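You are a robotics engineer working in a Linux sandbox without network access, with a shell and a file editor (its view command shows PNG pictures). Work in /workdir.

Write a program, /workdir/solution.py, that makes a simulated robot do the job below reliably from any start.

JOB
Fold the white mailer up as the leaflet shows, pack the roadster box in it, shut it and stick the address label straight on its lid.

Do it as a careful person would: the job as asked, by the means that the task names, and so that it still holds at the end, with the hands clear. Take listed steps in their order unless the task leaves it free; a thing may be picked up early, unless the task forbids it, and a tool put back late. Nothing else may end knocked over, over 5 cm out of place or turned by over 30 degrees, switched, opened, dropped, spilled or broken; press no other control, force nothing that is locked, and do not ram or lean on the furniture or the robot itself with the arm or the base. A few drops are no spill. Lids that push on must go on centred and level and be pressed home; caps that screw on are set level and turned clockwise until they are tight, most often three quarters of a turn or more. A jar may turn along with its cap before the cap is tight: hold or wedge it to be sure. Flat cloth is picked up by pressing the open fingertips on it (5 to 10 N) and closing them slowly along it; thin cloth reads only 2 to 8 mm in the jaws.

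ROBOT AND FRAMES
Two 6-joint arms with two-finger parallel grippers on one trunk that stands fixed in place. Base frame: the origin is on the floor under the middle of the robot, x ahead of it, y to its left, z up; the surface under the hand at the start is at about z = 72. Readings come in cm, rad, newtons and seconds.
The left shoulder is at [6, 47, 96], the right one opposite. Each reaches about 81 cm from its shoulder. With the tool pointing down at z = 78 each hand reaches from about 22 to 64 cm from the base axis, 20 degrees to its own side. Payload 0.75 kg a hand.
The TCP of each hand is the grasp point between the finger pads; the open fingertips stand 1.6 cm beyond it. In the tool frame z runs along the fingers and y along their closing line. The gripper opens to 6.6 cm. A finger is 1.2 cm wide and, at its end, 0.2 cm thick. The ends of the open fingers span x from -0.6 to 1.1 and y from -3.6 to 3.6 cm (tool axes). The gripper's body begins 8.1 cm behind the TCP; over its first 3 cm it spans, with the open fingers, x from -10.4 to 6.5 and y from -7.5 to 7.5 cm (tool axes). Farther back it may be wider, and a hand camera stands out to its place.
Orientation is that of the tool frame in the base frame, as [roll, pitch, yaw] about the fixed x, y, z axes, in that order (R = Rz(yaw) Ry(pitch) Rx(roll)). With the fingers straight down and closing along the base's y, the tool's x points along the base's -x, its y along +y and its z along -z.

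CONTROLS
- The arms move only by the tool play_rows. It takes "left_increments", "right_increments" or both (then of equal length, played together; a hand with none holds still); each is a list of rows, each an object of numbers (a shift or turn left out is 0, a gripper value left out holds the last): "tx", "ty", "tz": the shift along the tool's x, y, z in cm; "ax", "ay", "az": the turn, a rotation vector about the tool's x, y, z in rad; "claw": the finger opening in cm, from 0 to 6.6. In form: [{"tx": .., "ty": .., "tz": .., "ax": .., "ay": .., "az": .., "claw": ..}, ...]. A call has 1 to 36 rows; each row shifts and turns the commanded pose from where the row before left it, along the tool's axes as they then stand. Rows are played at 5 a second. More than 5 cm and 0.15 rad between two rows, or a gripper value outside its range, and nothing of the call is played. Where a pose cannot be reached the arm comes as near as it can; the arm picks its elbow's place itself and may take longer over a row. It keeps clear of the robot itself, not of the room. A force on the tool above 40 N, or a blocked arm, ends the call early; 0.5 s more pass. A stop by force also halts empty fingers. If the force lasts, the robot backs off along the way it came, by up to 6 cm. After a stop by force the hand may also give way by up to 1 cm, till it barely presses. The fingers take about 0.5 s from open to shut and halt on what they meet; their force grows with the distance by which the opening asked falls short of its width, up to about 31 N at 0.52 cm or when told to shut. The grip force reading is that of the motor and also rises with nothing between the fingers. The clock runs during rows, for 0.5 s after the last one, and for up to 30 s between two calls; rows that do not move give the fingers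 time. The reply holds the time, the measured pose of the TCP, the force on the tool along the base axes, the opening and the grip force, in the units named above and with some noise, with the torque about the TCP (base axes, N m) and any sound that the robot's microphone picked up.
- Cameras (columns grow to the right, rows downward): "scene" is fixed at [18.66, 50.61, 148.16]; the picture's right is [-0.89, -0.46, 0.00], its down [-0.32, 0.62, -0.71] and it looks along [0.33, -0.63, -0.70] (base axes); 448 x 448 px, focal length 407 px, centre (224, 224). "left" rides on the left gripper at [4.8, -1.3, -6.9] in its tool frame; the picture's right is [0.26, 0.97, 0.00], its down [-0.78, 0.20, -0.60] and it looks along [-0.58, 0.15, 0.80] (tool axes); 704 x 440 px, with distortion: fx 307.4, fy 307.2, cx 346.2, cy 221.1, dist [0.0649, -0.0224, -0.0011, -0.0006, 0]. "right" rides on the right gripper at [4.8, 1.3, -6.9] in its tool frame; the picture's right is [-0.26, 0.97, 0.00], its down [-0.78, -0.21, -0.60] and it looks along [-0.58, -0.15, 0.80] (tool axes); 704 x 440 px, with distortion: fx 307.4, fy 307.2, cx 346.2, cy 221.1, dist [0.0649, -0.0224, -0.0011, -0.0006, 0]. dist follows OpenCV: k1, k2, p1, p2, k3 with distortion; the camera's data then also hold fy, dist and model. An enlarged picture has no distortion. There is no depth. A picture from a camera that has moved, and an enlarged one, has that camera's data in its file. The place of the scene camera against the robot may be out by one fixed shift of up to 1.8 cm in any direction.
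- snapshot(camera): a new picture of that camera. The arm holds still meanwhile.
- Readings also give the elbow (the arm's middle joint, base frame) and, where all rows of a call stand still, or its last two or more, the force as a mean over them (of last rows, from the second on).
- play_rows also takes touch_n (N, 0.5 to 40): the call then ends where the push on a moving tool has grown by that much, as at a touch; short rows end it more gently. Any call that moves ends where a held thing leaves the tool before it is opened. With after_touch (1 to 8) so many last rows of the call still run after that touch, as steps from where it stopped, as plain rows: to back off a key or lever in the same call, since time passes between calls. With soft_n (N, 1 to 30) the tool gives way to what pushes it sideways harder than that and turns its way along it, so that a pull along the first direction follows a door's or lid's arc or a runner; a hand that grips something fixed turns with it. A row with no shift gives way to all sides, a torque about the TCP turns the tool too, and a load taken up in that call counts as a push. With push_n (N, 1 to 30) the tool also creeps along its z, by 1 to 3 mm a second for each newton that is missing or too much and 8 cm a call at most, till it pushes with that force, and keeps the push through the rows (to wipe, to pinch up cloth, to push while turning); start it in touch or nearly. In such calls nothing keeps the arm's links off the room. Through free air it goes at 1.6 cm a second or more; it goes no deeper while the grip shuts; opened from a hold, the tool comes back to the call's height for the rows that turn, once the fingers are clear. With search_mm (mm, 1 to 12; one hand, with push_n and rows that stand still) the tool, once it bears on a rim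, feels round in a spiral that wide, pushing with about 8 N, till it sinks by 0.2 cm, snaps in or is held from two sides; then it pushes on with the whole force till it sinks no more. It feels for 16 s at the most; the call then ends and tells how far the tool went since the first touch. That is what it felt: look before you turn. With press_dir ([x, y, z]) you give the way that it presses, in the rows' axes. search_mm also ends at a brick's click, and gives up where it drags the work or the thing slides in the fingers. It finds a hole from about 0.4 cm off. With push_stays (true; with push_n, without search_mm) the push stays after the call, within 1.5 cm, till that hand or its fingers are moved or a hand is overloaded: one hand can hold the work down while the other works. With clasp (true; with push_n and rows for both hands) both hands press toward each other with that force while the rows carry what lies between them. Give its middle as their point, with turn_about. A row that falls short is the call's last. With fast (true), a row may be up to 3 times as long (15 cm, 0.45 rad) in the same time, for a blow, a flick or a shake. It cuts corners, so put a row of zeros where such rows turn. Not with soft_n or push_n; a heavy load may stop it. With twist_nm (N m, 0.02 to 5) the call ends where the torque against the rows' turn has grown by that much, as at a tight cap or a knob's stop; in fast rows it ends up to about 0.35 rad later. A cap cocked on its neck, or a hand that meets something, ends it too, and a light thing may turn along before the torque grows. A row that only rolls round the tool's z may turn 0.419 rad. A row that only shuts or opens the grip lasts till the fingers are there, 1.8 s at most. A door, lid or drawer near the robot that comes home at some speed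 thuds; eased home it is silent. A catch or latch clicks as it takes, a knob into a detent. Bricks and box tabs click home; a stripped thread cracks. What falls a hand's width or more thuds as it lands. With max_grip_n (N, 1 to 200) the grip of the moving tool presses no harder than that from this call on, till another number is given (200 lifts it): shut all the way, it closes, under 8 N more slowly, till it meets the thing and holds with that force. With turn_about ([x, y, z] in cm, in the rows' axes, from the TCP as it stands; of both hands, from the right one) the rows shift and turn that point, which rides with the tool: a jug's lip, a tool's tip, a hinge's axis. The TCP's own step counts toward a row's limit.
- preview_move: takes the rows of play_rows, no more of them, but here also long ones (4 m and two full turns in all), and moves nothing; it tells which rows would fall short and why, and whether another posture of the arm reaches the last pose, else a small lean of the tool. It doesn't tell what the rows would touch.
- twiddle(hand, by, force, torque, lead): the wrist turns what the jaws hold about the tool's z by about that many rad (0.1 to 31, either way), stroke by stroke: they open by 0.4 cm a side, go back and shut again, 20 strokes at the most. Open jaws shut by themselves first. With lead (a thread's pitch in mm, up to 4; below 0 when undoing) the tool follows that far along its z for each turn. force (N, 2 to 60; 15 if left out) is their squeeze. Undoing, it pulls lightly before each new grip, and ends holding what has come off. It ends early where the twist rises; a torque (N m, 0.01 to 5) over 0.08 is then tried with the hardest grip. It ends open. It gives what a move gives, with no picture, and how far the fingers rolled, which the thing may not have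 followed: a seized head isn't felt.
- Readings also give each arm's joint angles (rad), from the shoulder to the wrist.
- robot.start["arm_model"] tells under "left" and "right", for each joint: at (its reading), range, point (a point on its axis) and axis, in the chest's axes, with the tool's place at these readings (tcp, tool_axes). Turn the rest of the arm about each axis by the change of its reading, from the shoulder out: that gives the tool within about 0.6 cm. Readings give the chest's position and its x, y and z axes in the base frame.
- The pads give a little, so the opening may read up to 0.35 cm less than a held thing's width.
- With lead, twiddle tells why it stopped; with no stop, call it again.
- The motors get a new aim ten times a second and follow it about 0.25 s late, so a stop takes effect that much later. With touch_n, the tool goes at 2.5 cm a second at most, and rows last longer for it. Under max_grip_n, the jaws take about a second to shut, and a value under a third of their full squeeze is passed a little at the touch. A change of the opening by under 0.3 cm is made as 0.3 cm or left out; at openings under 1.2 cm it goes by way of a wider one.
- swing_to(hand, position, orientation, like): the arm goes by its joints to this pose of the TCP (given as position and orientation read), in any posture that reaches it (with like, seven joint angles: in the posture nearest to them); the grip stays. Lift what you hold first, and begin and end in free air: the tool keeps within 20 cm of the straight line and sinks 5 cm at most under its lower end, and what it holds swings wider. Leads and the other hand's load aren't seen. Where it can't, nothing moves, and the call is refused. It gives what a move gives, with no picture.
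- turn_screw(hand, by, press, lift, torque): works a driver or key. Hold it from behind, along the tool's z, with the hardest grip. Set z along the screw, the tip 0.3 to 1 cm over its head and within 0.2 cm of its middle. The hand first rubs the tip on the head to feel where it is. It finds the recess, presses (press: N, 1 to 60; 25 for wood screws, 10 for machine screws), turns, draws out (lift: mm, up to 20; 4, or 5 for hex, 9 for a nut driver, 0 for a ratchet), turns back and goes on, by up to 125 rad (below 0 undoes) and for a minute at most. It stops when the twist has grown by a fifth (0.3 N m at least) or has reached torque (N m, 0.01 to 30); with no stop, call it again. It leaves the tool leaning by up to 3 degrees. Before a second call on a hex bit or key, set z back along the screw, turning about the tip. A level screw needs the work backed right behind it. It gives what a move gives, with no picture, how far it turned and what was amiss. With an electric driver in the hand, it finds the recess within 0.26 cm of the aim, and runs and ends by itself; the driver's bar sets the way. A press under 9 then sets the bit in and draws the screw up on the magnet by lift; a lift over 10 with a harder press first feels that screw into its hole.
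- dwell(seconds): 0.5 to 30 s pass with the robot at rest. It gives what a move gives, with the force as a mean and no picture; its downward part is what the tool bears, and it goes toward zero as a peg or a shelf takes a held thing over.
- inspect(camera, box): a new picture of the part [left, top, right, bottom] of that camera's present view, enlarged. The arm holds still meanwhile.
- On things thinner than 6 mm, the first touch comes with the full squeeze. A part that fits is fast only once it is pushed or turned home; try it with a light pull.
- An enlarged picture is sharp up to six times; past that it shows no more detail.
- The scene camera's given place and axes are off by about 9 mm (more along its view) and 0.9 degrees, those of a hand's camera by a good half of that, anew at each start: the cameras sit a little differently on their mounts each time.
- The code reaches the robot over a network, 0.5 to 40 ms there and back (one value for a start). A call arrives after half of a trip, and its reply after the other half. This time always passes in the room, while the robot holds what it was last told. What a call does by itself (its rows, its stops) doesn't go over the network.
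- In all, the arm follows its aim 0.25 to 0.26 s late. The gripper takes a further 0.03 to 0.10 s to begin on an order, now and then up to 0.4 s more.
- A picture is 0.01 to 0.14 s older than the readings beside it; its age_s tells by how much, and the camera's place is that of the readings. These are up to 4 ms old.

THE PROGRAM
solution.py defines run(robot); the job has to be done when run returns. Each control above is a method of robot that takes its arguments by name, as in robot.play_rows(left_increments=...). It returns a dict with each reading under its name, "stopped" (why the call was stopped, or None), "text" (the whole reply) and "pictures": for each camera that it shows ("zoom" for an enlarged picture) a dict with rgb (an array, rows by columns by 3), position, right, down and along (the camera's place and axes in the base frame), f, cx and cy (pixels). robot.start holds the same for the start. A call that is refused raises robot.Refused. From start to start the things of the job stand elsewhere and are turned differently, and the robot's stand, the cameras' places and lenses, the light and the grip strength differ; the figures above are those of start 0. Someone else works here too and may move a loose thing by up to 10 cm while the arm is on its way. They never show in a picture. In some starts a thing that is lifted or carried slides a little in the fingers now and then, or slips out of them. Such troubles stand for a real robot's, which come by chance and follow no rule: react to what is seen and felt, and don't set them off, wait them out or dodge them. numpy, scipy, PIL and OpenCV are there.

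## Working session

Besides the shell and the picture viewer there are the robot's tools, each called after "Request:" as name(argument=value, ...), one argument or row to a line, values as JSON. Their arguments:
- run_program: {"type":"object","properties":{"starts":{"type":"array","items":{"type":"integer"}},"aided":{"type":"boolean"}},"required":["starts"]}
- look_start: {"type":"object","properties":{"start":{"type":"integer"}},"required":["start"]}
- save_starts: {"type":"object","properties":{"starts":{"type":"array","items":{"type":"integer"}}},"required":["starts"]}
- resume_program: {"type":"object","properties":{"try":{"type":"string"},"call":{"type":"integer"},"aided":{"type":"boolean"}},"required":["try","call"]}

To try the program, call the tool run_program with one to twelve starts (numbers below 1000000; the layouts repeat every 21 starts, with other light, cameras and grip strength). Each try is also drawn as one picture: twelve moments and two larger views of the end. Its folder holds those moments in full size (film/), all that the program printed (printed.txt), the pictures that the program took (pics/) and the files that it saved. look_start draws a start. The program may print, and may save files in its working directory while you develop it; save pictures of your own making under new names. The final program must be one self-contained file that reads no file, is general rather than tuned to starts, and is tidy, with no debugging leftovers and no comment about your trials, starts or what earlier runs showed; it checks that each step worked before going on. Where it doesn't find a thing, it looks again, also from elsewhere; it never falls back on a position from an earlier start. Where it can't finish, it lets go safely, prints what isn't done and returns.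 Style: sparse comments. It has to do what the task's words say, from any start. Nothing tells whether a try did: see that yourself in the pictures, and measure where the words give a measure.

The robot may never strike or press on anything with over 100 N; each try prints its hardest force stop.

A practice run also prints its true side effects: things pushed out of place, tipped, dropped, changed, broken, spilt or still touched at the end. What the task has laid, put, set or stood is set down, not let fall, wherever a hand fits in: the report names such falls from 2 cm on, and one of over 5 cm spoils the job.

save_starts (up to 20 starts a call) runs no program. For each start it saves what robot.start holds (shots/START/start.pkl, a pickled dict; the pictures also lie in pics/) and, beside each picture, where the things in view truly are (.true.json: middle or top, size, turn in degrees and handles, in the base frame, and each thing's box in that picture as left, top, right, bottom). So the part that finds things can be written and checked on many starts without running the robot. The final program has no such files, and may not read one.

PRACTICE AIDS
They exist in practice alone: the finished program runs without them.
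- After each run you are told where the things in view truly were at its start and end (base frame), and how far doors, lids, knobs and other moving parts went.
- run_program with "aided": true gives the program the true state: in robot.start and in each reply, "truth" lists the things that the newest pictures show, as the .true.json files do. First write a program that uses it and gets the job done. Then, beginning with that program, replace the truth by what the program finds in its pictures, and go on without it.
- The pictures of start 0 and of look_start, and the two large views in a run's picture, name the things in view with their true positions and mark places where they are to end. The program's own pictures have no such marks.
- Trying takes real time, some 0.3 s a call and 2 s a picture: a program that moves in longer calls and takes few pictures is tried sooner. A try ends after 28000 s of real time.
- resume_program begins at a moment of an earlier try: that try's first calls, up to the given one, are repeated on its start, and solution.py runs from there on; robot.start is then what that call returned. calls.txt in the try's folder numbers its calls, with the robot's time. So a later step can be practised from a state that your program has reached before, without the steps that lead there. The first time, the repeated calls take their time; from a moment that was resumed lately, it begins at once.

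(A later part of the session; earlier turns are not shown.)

```bash
cd /workdir/src; cat e_job.py
```

```text
"#The job"
BENCH = dict(x=35, y=-1.5, yaw=-90)
TRAY = dict(x=36.6, y=0, yaw=-90)
DESK = dict(x=40.5, y=-1, yaw=-90)
SHELF = dict(x=57, y=20, yaw=90)
RAISED, TOP, ASIDE = 21, 4.85, 2.1
WALL_GRIP = np.array([8.49, 0, 2.2]), tool(slant(35, -90), -V)
SWEPT, SPRUNG, LOCKED = (46, 32, 2), (50, 53, 65), (89.5, 85, 94)
SQUEEZES = (1, .94, .89, .84, .78, .7, .97, .91, .86, .8)
def low(R):
    """How far the lowest corner of a fingertip lies under its middle."""
    return .6 * abs(R[2, 0])
def between(path): return [(p0 + (p1 - p0) * k, R0 @ rot(rotvec(R0.T @ R1) * k)) for (p0, R0, *_), (p1, R1, *_) in zip(path, path[1:]) for k in np.linspace(0, 1, 8)]
def apart(a, b): return np.hypot(a["x"] - b["x"], a["y"] - b["y"]) + abs(wrap(a["yaw"] - b["yaw"], 180)) / 10
def holding(box, grip, height=0): return np.array([box["x"], box["y"], TABLE + 1.7 + height]), rz(box["yaw"]) @ grip
def taken_along(pose, then, now):
    """Where a thing is after the hand that holds it has moved."""
    turn = np.degrees(rotvec(now[1] @ then[1].T)[2]); x, y, _ = now[0] + rz(turn) @ ([pose["x"], pose["y"], 0] - then[0])
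    return dict(x=x, y=y, yaw=pose["yaw"] + turn)
def side_wall(outer, top, inner, hand="right"): return {hand + " outer": outer, hand + " top": top, hand + " inner": inner}
def curled(outer, rest):
    top = min(.7 * rest, 60 + rest / 6)
    return side_wall(outer, top, rest - top)
class Hands:
    """What is known of the mailer, and the looks and holds that the steps share."""
    def __init__(s, robot):
        s.rig = Rig(robot); s.arm = s.rig.arm; s.state = FLAT | BENCH; s.layouts = []
        s.box = None; s.clicked = set(); s.label_grip = None; s.tries = 0
    def frame(s, hand, pose=()): return Frame(s.state | dict(pose), hand)
    def move(s, hand, path, speed=5, **options): s.rig.move({hand: path}, speed, **options)
    def both(s, hand, pairs, speed=5, **options): s.rig.move(dict(zip((hand, OTHER[hand]), zip(*pairs))), speed, **options)
    def fits(s, hand, target, sights, unsure, others):
        views = []
        for more in (sights, [(40, 25), (-50, 30)]):
            views += [s.rig.watch(hand, s.frame(hand)(np.array(target))[0], s.state["yaw"] + 90 + SIDE[hand] * (toward - 90), by, 27) for toward, by in more]
            for reach in (2.4, 12): yield *fit_mailer(s.state, views, unsure, others, reach), views
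    def look(s, hand, target, sights, unsure, others=()):
        """Measures the mailer anew; where it isn't as expected, searches wider and looks from elsewhere too."""
        state, share = None, .18
        for fit in s.fits(hand, target, sights, unsure, others):
            if fit[1] > share: state, share, views = fit
            if share > .25: break
        if not state: raise Trouble("the mailer is not seen as it should be")
        s.state = state; s.rig.height = RAISED * (MAILER.edges(state)[0][:, 2].max() > TABLE + 7)
        return views
    def withdraw(s):
        """Lets go of whatever the hands hold and takes them clear; a hand that holds the mailer down goes last."""
        s.rig.height = RAISED; hands = sorted(SIDE if s.label_grip is None else ["left"], key=lambda hand: -s.arm[hand].push[2])
        if s.arm[hands[-1]].push[2] < -10:
            with suppress(Trouble): s.rig.bear(hands[-1], 12)
        for hand in hands:
            arm = s.arm[hand]
            with suppress(Trouble): s.rig.sync(hand)
            with suppress(Trouble): s.rig.jaws(hand, np.clip(arm.width + 1.5, 4, OPEN), 2, max_grip_n=200)
            for back, up in ((10, 2), (7, 2), (3, 4), (0, 6)):
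                with suppress(Trouble):
                    s.rig.sync(hand)
                    if arm.goal[0][2] < TABLE + RAISED: s.rig.leave(hand, back, up)
                    break
            with suppress(Trouble): s.rig.home(hand)
    def pinch(s, hand, at, force=200):
        """Shuts the fingers gently on card."""
        s.arm[hand].claw = 0; at = (*at[:2], 0)
        s.move(hand, [at], 2, wait=3, max_grip_n=9); s.move(hand, [at], wait=2, max_grip_n=force)
        if not .08 < s.arm[hand].width < 1.3: raise Trouble("the fingers missed the card")
    def reach_down(s, hand, u, v, R, opening, top=CARD):
        m = s.frame(hand); p = np.array([u, v, top + low(R)]); s.rig.goto(hand, [m(p + 7 * UP, R, opening), m(p + UP, R)])
        return p
    def hold_base(s, hand, v, by, opening):
        R = lean(by, 0); m = s.frame(hand); p = s.reach_down(hand, 0, v, R, opening)
        s.move(hand, [m(p, R), m(p, R, None, -10 * UP)], 4)
    def lift_off(s, hand):
        p, R = s.arm[hand].pose(); s.move(hand, [(p + 3 * UP, R), (p + 11 * UP, R)], 15)
    def drag(s, u, top, leans, *poses):
        """Slides the mailer with a fingertip of each hand pressed on it."""
        p = np.array([u, 0, top]); route = [s.state]; paths = {}
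        for pose in poses:
            last = route[-1]; count = int(max(abs(pose.get("yaw", last["yaw"]) - last["yaw"]) / 10, apart(last, last | pose) / 5)) + 1
            route += [last | {k: last[k] + (pose[k] - last[k]) * (n + 1) / count for k in pose} for n in range(count)]
        for hand, arm in s.arm.items():
            options = [[(s.frame(hand, pose)(p)[0], tool(slant(by, -toward * SIDE[hand]), -U)) for pose in route] for by, toward in grid(leans, (110, 70, 30))]
            way = min(options, key=lambda way: arm.posture(way)[0] + 8 * way[0][1][2, 2]); at, R = way[0]
            s.rig.goto(hand, [(at + 7 * UP, R, 0), (at + UP, R)], then=way); s.move(hand, [(at, R, None, -6 * UP)]); s.rig.bear(hand, 7)
        for hand, arm in s.arm.items():
            p[2] = arm.pose()[0][2] - TABLE; places = [s.frame(hand, pose)(p)[0] for pose in route]
            paths[hand] = [(b, None, None, 3.5 * (b - a) / max(.5, norm(b - a)) - 8 * UP) for a, b in zip(places, places[1:])] + [(places[-1],), (places[-1] + 9 * UP,)]
        s.rig.move(paths, 7); s.state = route[-1]
class Survey(Hands):
    """Finds the blank, calibrates the arms on it and clears a place to work."""
    def sight(s, hand, toward, by, far, roll):
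        """Looks at the flat blank, which tells where the camera truly is."""
        view = s.rig.watch(hand, s.frame(hand)(4 * V)[0], -SIDE[hand] * toward, by, far, roll); place = view.eye, view.axes
        sighting = sight_blank(view, s.state) if len(s.layouts) > 1 else None
        if not sighting:
            view.eye, view.axes = place; rough = find_blank(view); sighting = rough and sight_blank(view, rough)
        if sighting:
            R = place[1] @ sighting[3].T; x, y, _ = place[0] - R @ sighting[2]
            s.state.update(x=x, y=y, yaw=np.degrees(np.arctan2(R[1, 0], R[0, 0]))); s.layouts[-1][1].append(sighting)
        return bool(sighting)
    def gauge(s, sights, enough):
        """Calibrates both arms on the blank where it now lies."""
        s.layouts.append((s.state, [])); s.rig.height = 0
        for hand in SIDE:
            count = 0
            for where in sights:
                if count < enough: count += s.sight(hand, *where)
            s.rig.home(hand)
            if count < 2: raise Trouble("the blank is not seen")
        calibrate(list(s.arm.values()), s.layouts); s.state = dict(s.state)
    def survey(s):
        s.rig.home(*SIDE); s.gauge([(110, 15, 36, None), (165, 22, 32, 1.5), (60, 25, 32, -1.5), (90, 30, 40, None), (130, 30, 30, 0)], 3)
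        return True
    def see_box(s, near):
        """Looks for the box where it was last seen, then over the table."""
        places = [(near["x"], near["y"], 32)] if near else []
        for x, y, far in places + [(50, 19, 32), (45, 25, 40), (45, 5, 40), (35, 35, 35), (42, -10, 40)]:
            box = find_box(s.rig.watch("left", np.array([x, y, TABLE]), 120, 12, far))
            if box: return box
        raise Trouble("the roadster box is not seen")
    def grip_for(s, box, route):
        """The best tool axes, in the box's own, for carrying it through these poses; None if there are none."""
        options = []
        for turn, pitch in grid([0, 180], [0, -15, 15, -30, 30]):
            grip = rz(turn) @ ry(pitch) @ DOWN; path = [holding(box, grip, 9), holding(box, grip)] + [holding(pose, grip, z) for pose, z in route]
            options.append((s.arm["left"].posture(path)[0] + abs(pitch) / 20, grip, path))
        cost, grip, path = min(options, key=lambda option: option[0])
        return (grip, path) if cost < 10 else None
    def draw_box(s, box):
        """Slides the box toward the left shoulder with a fingertip."""
        p = np.array([box["x"], box["y"], TABLE + 3.4]); way = unit([-3, 6, 0]); R = lean(55, 115); p += low(R) * UP
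        s.rig.goto("left", [(p + 8 * UP, R, 0), (p + UP, R)]); force = 2 * way - 6 * UP
        s.move("left", [(p,), (p, None, None, force), (p + 7 * way, None, None, force), (p + 7 * way,), (p + 7 * way + 6 * UP,)])
    def take_box(s, goal, route):
        """Picks the box up after a last look from just above it; gives the grip and the goal, turned the short way."""
        for _ in range(5):
            box = s.box; goal = goal | dict(yaw=box["yaw"] + wrap(goal["yaw"] - box["yaw"], 180)); plan = s.grip_for(box, [(goal, z) for z in route])
            if plan:
                grip, path = plan; s.rig.goto("left", [(*path[0], OPEN)], then=path); s.box = find_box(s.rig.picture("left"))
                if s.box and apart(s.box, box) < 2: break
            else: s.draw_box(box); s.box = None
            s.box = s.box or s.see_box(box)
        else: raise Trouble("the roadster box cannot be taken where it lies")
        box = s.box = s.box | dict(yaw=box["yaw"] + wrap(s.box["yaw"] - box["yaw"], 180))
        s.move("left", [holding(box, grip, 4), holding(box, grip)], 8, free=True); s.move("left", [(*holding(box, grip), 0)], 3, wait=3, max_grip_n=200)
        if not 3.8 < s.arm["left"].width < 4.7: raise Trouble("the roadster box is not held")
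        return grip, goal
    def carry(s, path, speed):
        """Carries the box; if the way is blocked, sets it down where it is."""
        try: s.move("left", path, speed, carry=True)
        except Trouble:
            s.rig.sync("left"); s.box = s.box | dict(zip("xy", s.arm["left"].goal[0]))
            if s.arm["left"].width > 3: s.rig.touch("left", -UP, s.arm["left"].goal[0][2] - TABLE - 1.2)
            raise
    def clear_box(s):
        s.box = s.see_box(s.box)
        if s.box["y"] > SHELF["y"] + 10 or apart(s.box, SHELF) < 3 + s.tries: s.rig.home("left"); return True
        grip, goal = s.take_box(SHELF, [1.2, 0])
        s.carry([holding(s.box, grip, 1.2), holding(goal, grip, 1.2), holding(goal, grip, .1), (*holding(goal, grip), None, -3 * UP)], 8)
        s.box = goal; s.rig.let_go("left", 7, 2, OPEN)
    def on_bench(s, slack=0): return apart(s.state, BENCH) < 1.8 + slack and abs(s.state["yaw"] - BENCH["yaw"]) < 4 + 2 * slack and s.state["x"] > BENCH["x"] - .8 - slack
    def to_bench(s):
        """The blank turns less than the fingertips do, so they go farther round."""
        halfway = dict(x=np.clip(s.state["x"], 31, BENCH["x"]), y=(s.state["y"] + BENCH["y"]) / 2)
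        s.drag(11.2, CARD, (0, 10, 20, 30), halfway, BENCH | dict(yaw=BENCH["yaw"] + .3 * wrap(BENCH["yaw"] - s.state["yaw"], 360)))
        s.state.update(BENCH); s.rig.home(*SIDE)
    def lay_out(s):
        try: s.to_bench()
        except Trouble: s.withdraw()
        s.gauge([(90, 20, 24, 0), (150, 35, 24, 2), (30, 35, 24, -2), (100, 50, 24, 1), (60, 50, 24, -1), (180, 15, 26, -2.5), (130, 55, 26, -1)], 7)
        return s.on_bench(.2 * s.tries)
class Walls(Survey):
    """Raises the front and back walls. The left hand works and the right one holds."""
    def pry_ear(s, end):
        """Presses a fingertip against the ear's cut edge and lifts the ear by friction."""
        m = s.frame("left"); arm = s.arm["left"]; R = tool(slant(8, 0), -V); p = tip_at([13.67, 6.9 * end, .9], R, 5.5, U)
        s.rig.goto("left", [m(p + 4 * UP, R, 5.5), m(p, R)])
        if not s.rig.touch("left", -UP, 2): raise Trouble("the table was not felt")
        p = m.local(arm.goal[0]); s.rig.bear("right", 23)
        s.move("left", [m(p, None, None, -4 * UP)]); s.rig.jaws("left", 4.3, 2); s.move("left", [m(p, None, None, -6 * U - 5 * UP)], 3)
        s.move("left", [m(p + 4.67 * (slant(90 - a, 0) - U), None, None, -6 * U) for a in (13, 26, 40, 50)])
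        p = m.local(arm.goal[0]); arm.claw = OPEN
        s.move("left", [m(p + 1.5 * U + UP), m(p + 3.5 * U + 3 * UP)], max_grip_n=200)
    def lever_wall(s, end, angles, seconds):
        """Slides a finger under the raised ear, takes the ear lightly and turns the wall by it."""
        if not angles[0][0]: s.pry_ear(end)
        m = s.frame("left"); R = tool([1, end * angles[0][1], 1], -V)
        def under(u, v, z, opening=OPEN): return m(tip_at([u, end * v, z], R, opening, -UP), R, opening)
        def at(a, behind, force=0):
            along = slant(90 - a, 90 * end); back = np.array([1, end * behind, 1]); ear = unit(back - along * (back @ along))
            push = force * (8 * slant(a, -90 * end) - np.interp(a, [70, 110], [0, 9]) * UP); hinge = [8.5, end * np.interp(a, [45, 120], [5.26, 4.8]), .14]
            return m(hinge + (3 - .3 * end) * along + 1.2 * ear, tool(back, -end * along), 0, push), (*held, None, m.R @ (-push * V - 19 * UP))
        held = s.arm["right"].goal; first = at(*angles[0])[0]; over = [at(a, behind, 1) for a, behind in angles[1:]]; top, behind = angles[-1]
        if angles[0][0]: s.rig.goto("left", [(first[0] - 7 * first[1][:, 2], first[1], 4), first[:2]], 8, then=[own for own, _ in over])
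        else:
            s.rig.goto("left", [under(16, 7.4, 4), under(14.3, 7.4, .7)], 8, then=[own for own, _ in over])
            s.move("left", [under(12.6, 7.4, .5), under(11, 7.8, .7), under(9.8, 8, .9, 4), (*first[:2], 1.2)], 4)
        s.pinch("left", first, 16)
        s.both("left", over); s.rig.dwell(seconds)
        s.both("left", [at(a, behind) for a in np.linspace(top, .62 * top - 5, 4)[1:]], 6); s.rig.let_go("left", 7, 3, 2.5)
    def front_wall(s):
        s.look("left", (2, 0, 1), [(-30, 35), (25, 25)], ["front"]); now = s.state["front"]
        if now > 80 - 3 * s.tries: return True
        s.rig.home("left")
        if not s.on_bench(1): return s.to_bench()
        s.hold_base("right", 2.7, 35, 3.8); s.lever_wall(-1, [(a, -.15) for a in np.linspace(now * (now > 12), 150, 11)], 8)
        s.state.update({"front": 88, "right front ear": -18}); s.lift_off("right"); s.rig.home("right")
    def back_wall(s):
        s.look("left", (2, 3, 3), [(-30, 40), (10, 30)], ["back", "lid", "front"]); now = s.state["back"]; s.rig.home("left")
        if now > 62: return True
        if now < 12 and not s.on_bench(2.5): return s.to_bench()
        s.hold_base("right", 1.3, 30, OPEN); lying = now + s.state["lid"]
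        if now < 25:
            s.lever_wall(1, [(now * (now > 12), 0), (30, .2), (45, .4), (62, .7)] if now > 12 else [(0, 0), (15, 0), (30, .2), (45, .4), (62, .7)], .5); now = lying = 30
        s.overfold(now, lying)
< truncated lines 216-314 >
...  if hand == "left": s.square_front(hand)
        s.roll(hand)
    def left_side(s):
        if s.see_side("left", "back", "lid"): return True
        s.rig.home("left"); s.hold_back("right", dict(x=35.5, y=4, yaw=-93)); s.side("left"); s.rig.let_go("right", 9); s.rig.home("right")
    def right_side(s):
        s.rig.home("left"); done = s.see_side("right", "lid"); s.rig.home("right")
        if done: return True
        s.hold_side("left", dict(x=35.5, y=6, yaw=-86)); s.side("right"); s.rig.home("right")
        s.move("left", [s.arm["left"].pose()]); s.slide_tray("left", TRAY); s.rig.let_go("left", 7)
class Lid(Sides):
    """Packs the box and shuts the lid."""
    def strayed(s):
        """Brings the open tray back if it has left its place, and tells whether it had."""
        if apart(s.state, TRAY) < 2.5 + s.tries or s.state["lid"] > 25: return False
        hand = "right" if s.state["y"] < TRAY["y"] - 4 else "left"; s.rig.home(OTHER[hand])
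        s.hold_side(hand, TRAY); s.rig.let_go(hand, 7); s.rig.home(hand)
        return True
    def packed(s):
        u, v, _ = s.frame("left").local(np.array([s.box["x"], s.box["y"], 0]))
        return abs(u) < 2 and -1.4 < v < 2.8 and abs(wrap(s.box["yaw"] - s.state["yaw"], 180)) < 12
    def pack(s):
        s.look("left", (0, 3, 3), [(-40, 35), (0, 20)], ["lid", "flap"])
        if s.strayed(): return False
        s.box = s.see_box(s.box)
        if s.packed(): return True
        m = s.frame("left"); grip, goal = s.take_box(s.state, [7.5, 0]); R = holding(goal, grip)[1]
        def at(u, v, z): return m([u, v, 1.7 + z])[0], R
        beside = m.local(holding(s.box, grip)[0])[0] > 15 or s.box["x"] > s.state["x"] + 12
        first = [holding(s.box, grip, 1.2), at(20, 6, 1.2), at(17, -3.2, 1.2), at(17, -3.2, 7.5)] if beside else [holding(s.box, grip, 7.5)]
        s.carry(first + [at(0, -3.2, 7.5), at(0, -1.2, 7), at(0, -.7, 4.8)], 8); s.carry([at(0, -.7, .4), (*at(0, -.7, .3), None, -3 * UP)], 5)
        s.box = goal; s.rig.jaws("left", 5.1, 2); s.move("left", [at(0, -.9, 5.3), at(0, -3, 10)], 10)
    def on_flap(s, hand, m, folds, opening=0, force=0):
        Q, t = placed(folds)["flap"]; R = tool(Q @ [sin(28), cos(28), 0], -SIDE[hand] * U)
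        return m(Q @ [-1, 22.2, .14] + t, R, opening, -force * placed(folds)["lid"][0] @ V)
    def hold_flap(s, hand, bends):
        """Takes the tuck flap, sets the lid upright and presses the mailer down through it."""
        m = s.frame(hand); upright = s.state | dict(lid=3, flap=0); p = s.on_flap(hand, m, s.state)[0]
        then = [s.on_flap(hand, m, upright | dict(lid=3 - .15 * a, flap=a)) for a in bends]; R = then[0][1]
        s.rig.goto(hand, [(p - 5 * R[:, 2], R, 4), (p, R)], 8, then=then); s.pinch(hand, (p, R))
        s.move(hand, [(p, R, 0, -12 * UP), s.on_flap(hand, m, upright, 0, 14)], 4); s.state = upright
        s.look(OTHER[hand], (2, 5, 8), [(-10, 60), (-50, 45)], ["lid", "flap"])
        since = s.arm[hand].pose(); s.state.update(lid=5, flap=0); s.move(hand, [s.on_flap(hand, s.frame(hand), s.state, 0, 18)], 4)
        s.state["y"] += s.arm[hand].pose()[0][1] - since[0][1]; s.state["lid"] = 3
    def fold_wing(s, hand):
        """Pushes the wing round with one finger and squeezes it against the lid with the other."""
        holder = s.arm[OTHER[hand]]; held, push, since = holder.goal, holder.push, holder.pose()
        def at(e, force=6, opening=5, r=3, out=0):
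            R = lean(55, np.interp(e, [0, 90], [22, 8])); folds = s.state | {"right wing": e}; m = s.frame(hand, taken_along(s.state, since, holder.pose()))
            own = m(against(folds, "right wing", 7.71 + r, 16.2, R, opening, -V) - out * R[:, 2], R, opening, force * placed(folds)["right wing"][0][:, 2])
            return own, (*held, None, push - own[3])
        steps = [(10, 3, 5, 2.7), (35, 6, 5, 2.7), (60,), (80,), (100,), (120, 6, 3.8), (135, 3, 2.7)]
        s.rig.goto(hand, [at(-18, 0, 5, 2.9, 5)[0], at(-18, 0, 5, 2.7)[0]], then=[at(*step)[0] for step in steps])
        for step in steps: s.both(hand, [at(*step)], 6)
        s.both(hand, [at(162, 0, 1.1)], 2, wait=5)
        s.both(hand, [at(125, 0, 4), at(100, 0), at(80, 0), at(76, 0, 5, 3, 6)], 8); s.state[hand + " wing"] = 90
    def see_lid(s, hand, *more, others=()): s.look(hand, (0, 6, 10), [(-10, 60), (-50, 45)], ["lid", "flap", *more], others)
    def left_wing(s):
        s.see_lid("left", "left wing")
        if s.state["left wing"] > 87 - 2 * s.tries: return True
        if s.strayed(): return False
        s.rig.home("left"); s.hold_flap("right", [0]); s.fold_wing("left"); s.rig.let_go("right", 6, 0, 3); s.rig.home("right"); s.state["lid"] = 2
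    def right_wing(s):
        """Folds the second wing, and then the tuck flap by which the lid is held."""
        s.see_lid("left", "right wing"); loose = s.state["right wing"] < 87 - 2 * s.tries
        if not loose and s.state["flap"] > 35: return True
        if s.strayed(): return False
        s.hold_flap("left", range(0, 101, 20))
        if loose: s.fold_wing("right")
        s.bend_flap()
    def bend_flap(s):
        """The right hand holds the tray down meanwhile, or the crease would tip it."""
        m = s.frame("right"); R = lean(55, 10); p = np.array([7, -2.5, 5.3])
        s.rig.goto("right", [m(p + [3, 0, 3], R, 0), m(p + UP, R)], 8); s.move("right", [m(p, R), m(p, R, 0, -10 * UP)], 4); m = s.frame("left")
        def at(lid, flap, down): return *s.on_flap("left", m, s.state | dict(lid=lid, flap=flap))[:3], -down * UP
        s.move("left", [at(-9, 5, 12), at(-14, 30, 12), at(-17, 45, 12), at(-17, 60, 11), at(-16, 80, 10), at(-15, 100, 10)], 7, wait=3)
        s.move("left", [at(-11, 80, 10), at(-7, 60, 8)], 9); s.rig.let_go("left", 4, 3, 3); s.state.update(lid=-6, flap=51)
        s.move("right", [s.frame("right")(p + [0, 0, 1.5]), s.frame("right")(p + [4, 0, 4])], 8); s.rig.home("right")
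    def dab(s, pose, u, v, R, force=8):
        """The left hand's waypoints for pressing on the shut lid."""
        return [s.frame("left", pose)([-u, v, TOP + low(R) + z], R, 0, -down * UP) for z, down in ((1.5, 0), (.2, 0), (0, force))]
    def tuck(s, stop):
        """Lowers the lid and curls the flap in behind the front wall, while the right hand backs the tray."""
        m = s.frame("left"); arm = s.arm["left"]
        def axes(lid): return placed(s.state | dict(lid=lid))["lid"]
        def at(lid, flap, inward=0, down=0, wider=0, out=0):
            by = np.interp(lid, [-8, 15, 25, 60], [24, 14, 14, 22]); R = tool(slant(by, -90), U); across = rx(by)[:, 1]; Q, t = axes(lid)
            tip = spot(s.state | dict(lid=lid, flap=flap), "flap", -2, 23.4); opening = min(5, (t - tip) @ Q[:, 2] / (Q[:, 2] @ across)) + wider
            push = Q @ [0, -inward, down]; shove = max(0, push[1] + .3 * push[2]) * np.array([-.17, 1, 0])
            return m(tip + across * opening / 2 - out * R[:, 2], R, opening, push + shove * U), (*stop, None, m.R @ -shove)
        lid, flap = s.state["lid"], s.state["flap"]; steps = (0, 62, 2, 0, 1.2), (20, 78, 5, 1, .8), (32, 96, 7, 2, .3), (42, 111, 7.5, 3); inward = 7.5
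        path = [at(lid, flap, 0, 0, 1.5)] + [at(max(min(lid + 10, 52), a), *more) for a, *more in steps]
        s.rig.goto("left", [at(lid, flap - 12, 0, 0, 1.5, 2)[0]], then=[own for own, _ in path + [at(77, 112)]])
        for pair in path: s.both("left", [pair])
        for lid, flap, *more in ((52, 118, 3), (61, 118, 3, -.3), (68, 117, 4, -.6), (74, 113, 5, -.7)):
            short = m.R.T @ (arm.pose()[0] - arm.goal[0]) - m.R.T @ (s.arm["right"].pose()[0] - stop[0]) * V
            inward = np.clip(inward + 2 * short @ axes(lid)[0][:, 1], 4, 12); s.both("left", [at(lid, flap, inward, *more)])
    def press_home(s, stop):
        """Opens the fingers and presses the lid down with the rear one."""
        m = s.frame("left"); arm = s.arm["left"]; hinge = np.array([0, 5.26, 4.95])
        u, v, z = m.local(tip_at(*arm.pose(), arm.width, -m.R[:, 1])) - hinge; now = np.degrees(np.arctan2(-v, z)); far = np.hypot(v, z)
        def at(lid, by, opening, down, least=5.5):
            R = tool(slant(by, -90), U); Q = rx(lid)
            return m(tip_at(Q @ [u, 0, max(far, least)] + hinge, R, opening, V), R, opening, -down * Q[:, 1]), stop
        s.both("left", [at(now, 12, min(OPEN, arm.claw + .6), 5, 0), at(now + 1, 6, OPEN, 6)], 2)
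        s.both("left", [at(84, 6, OPEN, 9), at(90, 6, OPEN, 14), at(90, 6, OPEN, 22)], 3, wait=3)
    def shut(s):
        s.see_lid("left", others=[dict(lid=0, flap=50), dict(lid=50, flap=44), dict(lid=91.4, flap=88)])
        if s.state["lid"] > 88 - s.tries: return True
        if s.strayed(): return False
        if s.state["lid"] > 70:
            dab = s.dab({}, 0, -3.5, lean(35, 0), 18); p, R, *_ = dab[0]
            s.rig.goto("left", [(p + 6 * UP, R, 0)], then=dab); s.move("left", dab, 4, wait=3); s.lift_off("left")
        else:
            m = s.frame("right"); R = lean(55, 30); p = np.array([4.5, 5.65, 2.8])
            s.rig.home("left"); s.rig.goto("right", [m(p + [3, 4, 5], R, 0), m(p + 1.5 * V, R), m(p, R)], 8); stop = s.arm["right"].goal
            s.tuck(stop); s.press_home(stop); s.rig.leave("left", 4, 3); s.rig.leave("right", 6, 4); s.rig.home("right")
        s.state.update(lid=91, flap=88)
class Job(Lid):
    """Labels the mailer."""
    def see_label(s):
        for x, y, far in ((49, -38, 30), (42, -32, 34), (52, -46, 34), (40, -48, 34)):
            label = find_label(s.rig.watch("right", np.array([x, y, TABLE + 7.5]), 180, 15, far))
            if label: break
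        else: raise Trouble("the label is not seen")
        views = [s.rig.watch("right", np.array([label[k] for k in "xyz"]), toward, 25, 21) for toward in (-150, 110)]
        label = refine(LABEL, label, dict(x=2, y=2, z=1, yaw=10), views, (15, 10, 6, 6), [papery(view) for view in views])
        return refine(LABEL, label, dict(x=.2, y=.2, z=.2, yaw=1), views, (2, 1.5))
    def see_shut(s):
        """Looks at the shut mailer; gives the label's pose if it is on the lid."""
        views = s.look("left", (0, 0, 4), [(-50, 40), (0, 15)], []); s.rig.home("left")
        share, label = max((find_print(view, s.state, TABLE + TOP) for view in views), key=lambda fit: fit[0])
        return label if share > .5 else None
    def to_desk(s):
        s.see_shut()
        if apart(s.state, DESK) < 2 + s.tries / 2: return True
        s.drag(6, TOP, (25, 35), DESK); s.rig.home("right")
    def peel(s):
        """Pinches the label's free end and lifts it off, with the hand swivelled where the arm needs room."""
        label = s.see_label(); lid = s.frame("right"); options = []
        def at(R, *step): return Frame(label, "right")(np.array([0, -3, label["z"] - TABLE]) + step, R)[:2]
        def in_place(): view = s.rig.picture("right"); return LABEL.overlap(label, view, papery(view))
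        for camera, swivel in ((-1, 0), (1, 0), (1, -50), (1, -60), (-1, -25)):
            R, Q = (tool(slant(by, -90), camera * U) @ ry(swivel) for by in (65, 45)); path = [(*at(R, *4 * UP - 4 * R[:, 2]), 4), (*at(R, *-4 * R[:, 2]), 2.5), at(R, 0, 0, 0)]
            then = between([at(R, 0, 0, 9), lid([ASIDE, -.3, TOP + 12], Q), lid([ASIDE, -2.6, TOP + 1.2], Q), lid([ASIDE, -5.5, TOP + 1.6], Q)])
            options.append((s.arm["right"].posture(path + then)[0] + abs(swivel) / 25, path, then, R, Q))
        _, path, then, R, Q = min(options, key=lambda option: option[0]); s.rig.goto("right", path[:1], then=path + then)
        if in_place() < .75 - .15 * s.tries: raise Trouble("the label is no longer where it was seen")
        s.move("right", path[1:], 5, free=True); s.move("right", [(*path[-1], 0)], 2, wait=3); s.label_grip = Q
        s.move("right", [at(R, *step) for step in ([0, .1, 1], [0, .5, 2.5], [0, 1, 5], [0, 0, 9])], 4)
        if in_place() > .5: s.label_grip = None; raise Trouble("the label stayed on its feeder")
    def stick(s):
        """Lays the label down far end first, pins it with the other hand and lets go."""
        if s.label_grip is None:
            if s.see_shut(): return True
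            s.peel()
        s.see_shut(); m = s.frame("right"); R = lean(47, 24); pin = s.dab({}, ASIDE, 2.4, R)
        def at(v, z, opening=0): return m([ASIDE, v, TOP + z], s.label_grip, opening)
        s.rig.goto("left", [s.frame("left")([8 - ASIDE, 2.4, TOP + 7.5], R, 0)], then=pin)
        s.move("right", [at(-.3, 12), at(-.3, 8)], 12); s.move("right", [at(-.3, 6)], 6)
        s.move("right", [at(-.3, 5.4), at(-1.2, 4.2), at(-2, 2.7), at(-2.6, 1.2)], 3); s.move("left", pin)
        s.move("right", [at(-2.6, 1.4, 1.4)], 2, wait=2); away = [at(-4, 1.4, 1.4), at(-5.5, 1.6, 1.4)]; s.label_grip = None
        s.move("right", away, 3); s.rig.leave("right", 3, 6); s.rig.home("right")
        s.move("left", pin[:1] + s.dab({}, ASIDE, 0, R), 6, wait=1); s.rig.leave("left", 8, 4)
    def smooth(s):
        """Presses the label down all over, and checks that it is straight."""
        label = s.see_shut()
        if not label: raise Trouble("the label is not seen on the lid")
        dabs = [s.dab(label, u, v, lean(35, 0)) for u, v in ((0, -3), (-2, -3), (2, -3), (2, 0), (-2, 0), (-2, 3), (2, 3))]
        p, R, *_ = dabs[0][0]; s.rig.goto("left", [(p + 5 * UP, R, 0)], then=sum(dabs, []))
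        for dab in dabs: s.move("left", dab, 6, wait=1); s.move("left", dab[:1], 8)
        s.rig.leave("left", 8, 4); label = s.see_shut()
        return label and abs(label["yaw"] - s.state["yaw"]) < 9
    def attempt(s, step):
        """Repeats a step, which looks first and then acts, till it finds its work done."""
        for s.tries in range(6):
            try:
                if step(s): return True
            except (Trouble, ValueError, IndexError) as trouble: print("Trying again:", trouble); s.withdraw()
        return False
    def give_up(s):
        """Lets go of everything; a label that is still held is first lowered to the table."""
        if s.label_grip is not None:
            with suppress(Trouble): s.rig.sync("right"); s.move("right", [s.frame("right")([19, -3, z], s.label_grip) for z in (16, 1.5)], 8)
        s.label_grip = None; s.withdraw()
STEPS = [("find the blank", Job.survey), ("clear a place", Job.clear_box), ("lay the blank out", Job.lay_out), ("raise the front wall", Job.front_wall), ("raise the back wall", Job.back_wall),
         ("lock the left side", Job.left_side), ("lock the right side", Job.right_side), ("pack the box", Job.pack), ("fold the left wing", Job.left_wing), ("fold the right wing", Job.right_wing),
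         ("shut the lid", Job.shut), ("move the parcel within reach", Job.to_desk), ("stick the label on", Job.stick), ("press the label down straight", Job.smooth)]
def run(robot):
    job = Job(robot)
    for done, (_, step) in enumerate(STEPS):
        if not job.attempt(step):
            job.give_up(); print("Not done:", "; ".join(name for name, _ in STEPS[done:]))
            return
```

```bash
cd /workdir/src; sed -n 212,316p e_job.py
```

```text
        s.hold_base("right", 1.3, 30, OPEN); lying = now + s.state["lid"]
        if now < 25:
            s.lever_wall(1, [(now * (now > 12), 0), (30, .2), (45, .4), (62, .7)] if now > 12 else [(0, 0), (15, 0), (30, .2), (45, .4), (62, .7)], .5); now = lying = 30
        s.overfold(now, lying)
    def overfold(s, back, lid):
        """Takes the lid, which stands at that angle to the table, and bends the back wall far over by it."""
        m = s.frame("left"); s.rig.height = RAISED * (back > 35)
        def at(back, lid, drift=0, off=-.14, opening=0, u=6.5, force=0, raised=0, m=m):
            along, normal = rx(lid).T[1:]; skew = np.interp(back, [15, 60], [12, 30]); R = tool(cos(skew) * (cos(raised) * U + sin(raised) * normal) + sin(skew) * along, -along)
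            p = [u, 5.26 - drift, .14] + 4.81 * rx(back)[:, 1] + 5.7 * along - (off + .14) * normal
            return m(tip_at(p, R, opening, -normal), R, opening, force * normal - np.interp(back, [90, 110], [0, 9]) * UP)
        def bench(*angles): return at(*angles, m=s.frame("left", dict(x=BENCH["x"] + .8, yaw=-90)))
        under = [at(back, lid, 0, 2.5, OPEN, 14.5, 0, 20), at(back, lid, 0, 2.5, OPEN, 10, 0, 20), at(back, lid, 0, 1.2, OPEN, 7.5, 0, 18)]
        under += [at(back + k * (62 - back), lid + k * (62 - lid), 0, 0, opening, 6.5, force, raised) for k, opening, force, raised in ((.25, OPEN, 1, 12), (.6, OPEN, 2, 0), (.94, 2.5, 2, 0))]
        over = [bench(*angles) for angles in ((62, 62), (75, 75, .4), (90, 90, 1.1), (105, 105, 2), (115, 115, 2.8), (125, 123, 3.3), (135, 128, 3.4), (141, 125, 3.4))]
        s.rig.goto("left", under[:1], then=under + over); s.move("left", under[1:], 7); s.pinch("left", at(62, 62))
        s.rig.height = RAISED; s.lift_off("right"); s.rig.home("right")
        s.move("left", over, 6); s.rig.dwell(25)
        s.move("left", [bench(138, 100, 3.4), bench(135, 85, 3.4), bench(105, 70, 2.5), bench(82, 68, 2)], 8); s.rig.let_go("left", 8, 3)
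        s.state.update({"back": 76, "lid": -14, "left back ear": 8, "x": BENCH["x"] - 1.2, "yaw": -90})
class Sides(Walls):
    """Folds the ears in and rolls the side walls over them."""
    def hold_back(s, hand, pose):
        """Takes the back wall by one end, sets it upright and slides the mailer to a pose."""
        def at(m, a, opening, out=0, up=0):
            along = rx(a)[:, 1]; R = tool(sin(60) * U + cos(60) * along, -along)
            return m([7.2, 5.26, .14 + up] + 3 * along - out * R[:, 2], R, opening)
        m = s.frame(hand); a = s.state["back"]
        s.rig.goto(hand, [at(m, a, 4, 7, 2.5), at(m, a, 4, 5.5), at(m, a, 4)], 8); s.pinch(hand, at(m, a, 0))
        s.state.update(pose, back=90); s.move(hand, [at(m, 89.3, 0), at(s.frame(hand), 89.3, 0)]); s.rig.bear(hand, 15)
    def slide_tray(s, hand, pose): s.state.update(pose); s.move(hand, [s.frame(hand)(*WALL_GRIP)])
    def hold_side(s, hand, pose):
        """Takes a finished side wall and slides the mailer to a pose."""
        p, R = WALL_GRIP; m = s.frame(hand)
        s.rig.goto(hand, [m(p - 7 * R[:, 2], R, 3), m(p, R)], 8); s.pinch(hand, m(p, R)); s.slide_tray(hand, pose); s.rig.bear(hand, 15)
    def fold_ear(s, hand, wall, seconds):
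        m = s.frame(hand); end = 1 if wall == "back" else -1; name = f"right {wall} ear"
        def at(e, r=3.3, out=0):
            R = lean(52, np.interp(e, [0, 130], [12, -15] if end > 0 else [3, 0]))
            return m(against({wall: max(86, s.state[wall]), name: e}, name, 8.5 + r, 6.96 * end, R) - out * R[:, 2], R, 0)
        path = [at(e) for e in (10, 35, 60, 80, 100, 120, 132, 143)]
        first = min(0, s.state[f"{hand} {wall} ear"]) - 15
        s.rig.goto(hand, [at(first, 3.8, 5), at(first, 3.5)], then=path); s.move(hand, path, 6); s.rig.dwell(seconds)
        s.move(hand, [at(125), at(100), at(65), at(62, 3.3, 5)], 8); s.state[f"{hand} {wall} ear"] = 82
    def sweep(s, hand):
        """Tips the mailer to get a finger under the side flap, and bends the flap up."""
        m = s.frame(hand); R = lean(50, 0); held = s.arm[OTHER[hand]].pose()
        def at(outer, rest, r=3): return m(against(curled(outer, rest), "right inner", 14.31 + r, 0, R), R, 0)
        tipped = turned(*held, m(-8.83 * U)[0], m.R @ -V, 6.5 * SIDE[hand])
        path = [at(18, 28, 3.2), at(30, 40, 3.2), at(50, 40), at(75, 36), at(88, 40), at(90, 60), at(90, 85)]
        s.rig.goto(hand, [m([20.4, 0, 5], R, 0)], then=path)
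        s.both(hand, [(m([20.4, 0, 1.3]), tipped), (m([18, 0, 1.3]), tipped), (at(9, 14, 3.2), held), (at(9, 14, 3.2), (*held, None, -20 * UP))])
        s.move(hand, path, 6); s.move(hand, [at(80, 55), at(55, 45), at(35, 35)], 12); s.rig.leave(hand, 4)
        s.state.update(side_wall(*SWEPT, hand))
    def square_front(s, hand):
        """Pushes the front wall upright, or its ear would stand too high for the side wall to roll over."""
        m = s.frame(hand); R = tool(slant(5, -90), U)
        def at(a, force=0): return m(against({"front": a}, "front", 5, -9, R), R, 0, force * V)
        s.rig.goto(hand, [(at(68)[0] + 4 * UP, *at(68)[1:]), at(68)]); s.move(hand, [at(85), at(100, 3)], 3, wait=10); s.move(hand, [at(72)]); s.rig.leave(hand, 4)
        s.state["front"] = 88
    def roll(s, hand):
        """Rolls the side flap over the ears between the fingers, squeezes it together and presses its tabs home."""
        m = s.frame(hand); v = -.6
        def at(outer, top, inner, r, by=0, behind=25):
            Q = tool([sin(by), -.12, cos(by)], slant(90, 90 - 1.9 * by)); folds = side_wall(outer, top, inner); axes = placed(folds)["right inner"][0]
            tip = against(folds, "right inner", 14.31 + r, v, Q, 0, -U, 1.2); opening = min(6.2, behind - tip[0])
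            return m(tip_at(tip, Q, opening, -U), Q, opening, (outer > 80) * (behind > 9) * axes @ [7, 0, 10] / (r + .7))
        def prop(u, z, opening):
            Q = tool([.38, -.12, 1], slant(90, 60))
            return m(tip_at([u, v, z], Q, opening, U), Q, opening)
        if s.state[hand + " inner"] < 30: over = [at(20, 18, 4, 3, 18), at(42, 30, 4, 1.5, 18), at(60, 38, 8, 1.4, 18), at(84, 48, 10, 1.4, 14), at(90, 62, 12, 1.5, 8), at(91, 85, 14, 1.7, 3), at(91, 105, 18, 2, 0, 11), at(91, 100, 36, 2.5, 0, 9.4), at(91, 96, 54, 3, 0, 9)]
        else: over = [prop(13, 7, OPEN), prop(12.8, 3.8, OPEN), prop(11.3, 2.9, OPEN), prop(9, 2.7, OPEN), prop(9, 2.9, 4.2), at(91, 82, 52, 2.4, 0, 9.2), at(91, 90, 62, 3, 0, 9)]
        s.rig.goto(hand, over[:1], then=over); s.rig.heard = ""
        for waypoint in over[1:]: s.move(hand, [waypoint])
        s.lock(hand)
    def lock(s, hand):
        """Squeezes the rolled wall flatter each time and rubs it down, till its tabs drop into the slots."""
        m = s.frame(hand); arm = s.arm[hand]; held = s.arm[OTHER[hand]].pose(); R = tool([0, -.12, 1], V); v = -.6
        def at(opening, u, z, out=0, down=0): return m([u + opening / 2, v, z], R, opening, out * U - down * UP), (*held, None, m.R @ (-out * U - 15 * UP))
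        def on(opening, z, down=0): return at(opening, outside - opening, z, -4, down)
        s.both(hand, [at(2.8, 6.2, 1.4), at(1.8, 7.2, 1.4)], 2); s.both(hand, [at(1.3, 7.7, 1.5)], 2, wait=2)
        outside = m.local(arm.pose()[0])[0] + arm.width / 2
        for width in SQUEEZES:
            if "click" in s.rig.heard: break
            s.both(hand, [on(1.6, 1.2), on(1.6, 2.2)], 4); arm.claw = width; s.both(hand, [on(width, 2.2)], 4, wait=3)
            down = np.interp(width, [.7, .9], [12, 5]); s.both(hand, [on(width, 2, 4), on(width, .8, down)], 1, wait=2)
        s.both(hand, [at(3.5, 6.7, 1.2), at(3.5, 6.7, 8)], 8, wait=1)
        if "click" not in s.rig.heard: raise Trouble(f"the {hand} wall did not click home")
        s.state.update(side_wall(*LOCKED, hand) | dict.fromkeys([hand + " front ear", hand + " back ear"], 89.5), front=89); s.clicked.add(hand)
    def see_side(s, hand, *more):
        """Looks at one side, and tells whether it is locked."""
        s.look(hand, (7, 0, 2), [(-25, 35), (15, 15)], [*more, *side_wall(0, 0, 0, hand)], [side_wall(*folds, hand) for folds in (ZERO, SWEPT, SPRUNG, LOCKED)])
        return hand in s.clicked and s.state[hand + " outer"] > 80
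    def side(s, hand):
        ears = {wall: f"{hand} {wall} ear" for wall in ("back", "front")}
        for k in range(4):
            s.see_side(hand, "front", "lid", *ears.values())
            loose = [wall for wall, ear in ears.items() if s.state[ear] < 75 - 3 * k]
            if not loose or s.state[hand + " outer"] > 25: break
            if k == 3: raise Trouble(f"the {hand} ears do not stay in")
            for wall in loose: s.fold_ear(hand, wall, 6)
        if s.state[hand + " outer"] < 35: s.sweep(hand)
        if hand == "left": s.square_front(hand)
        s.roll(hand)
    def left_side(s):
```

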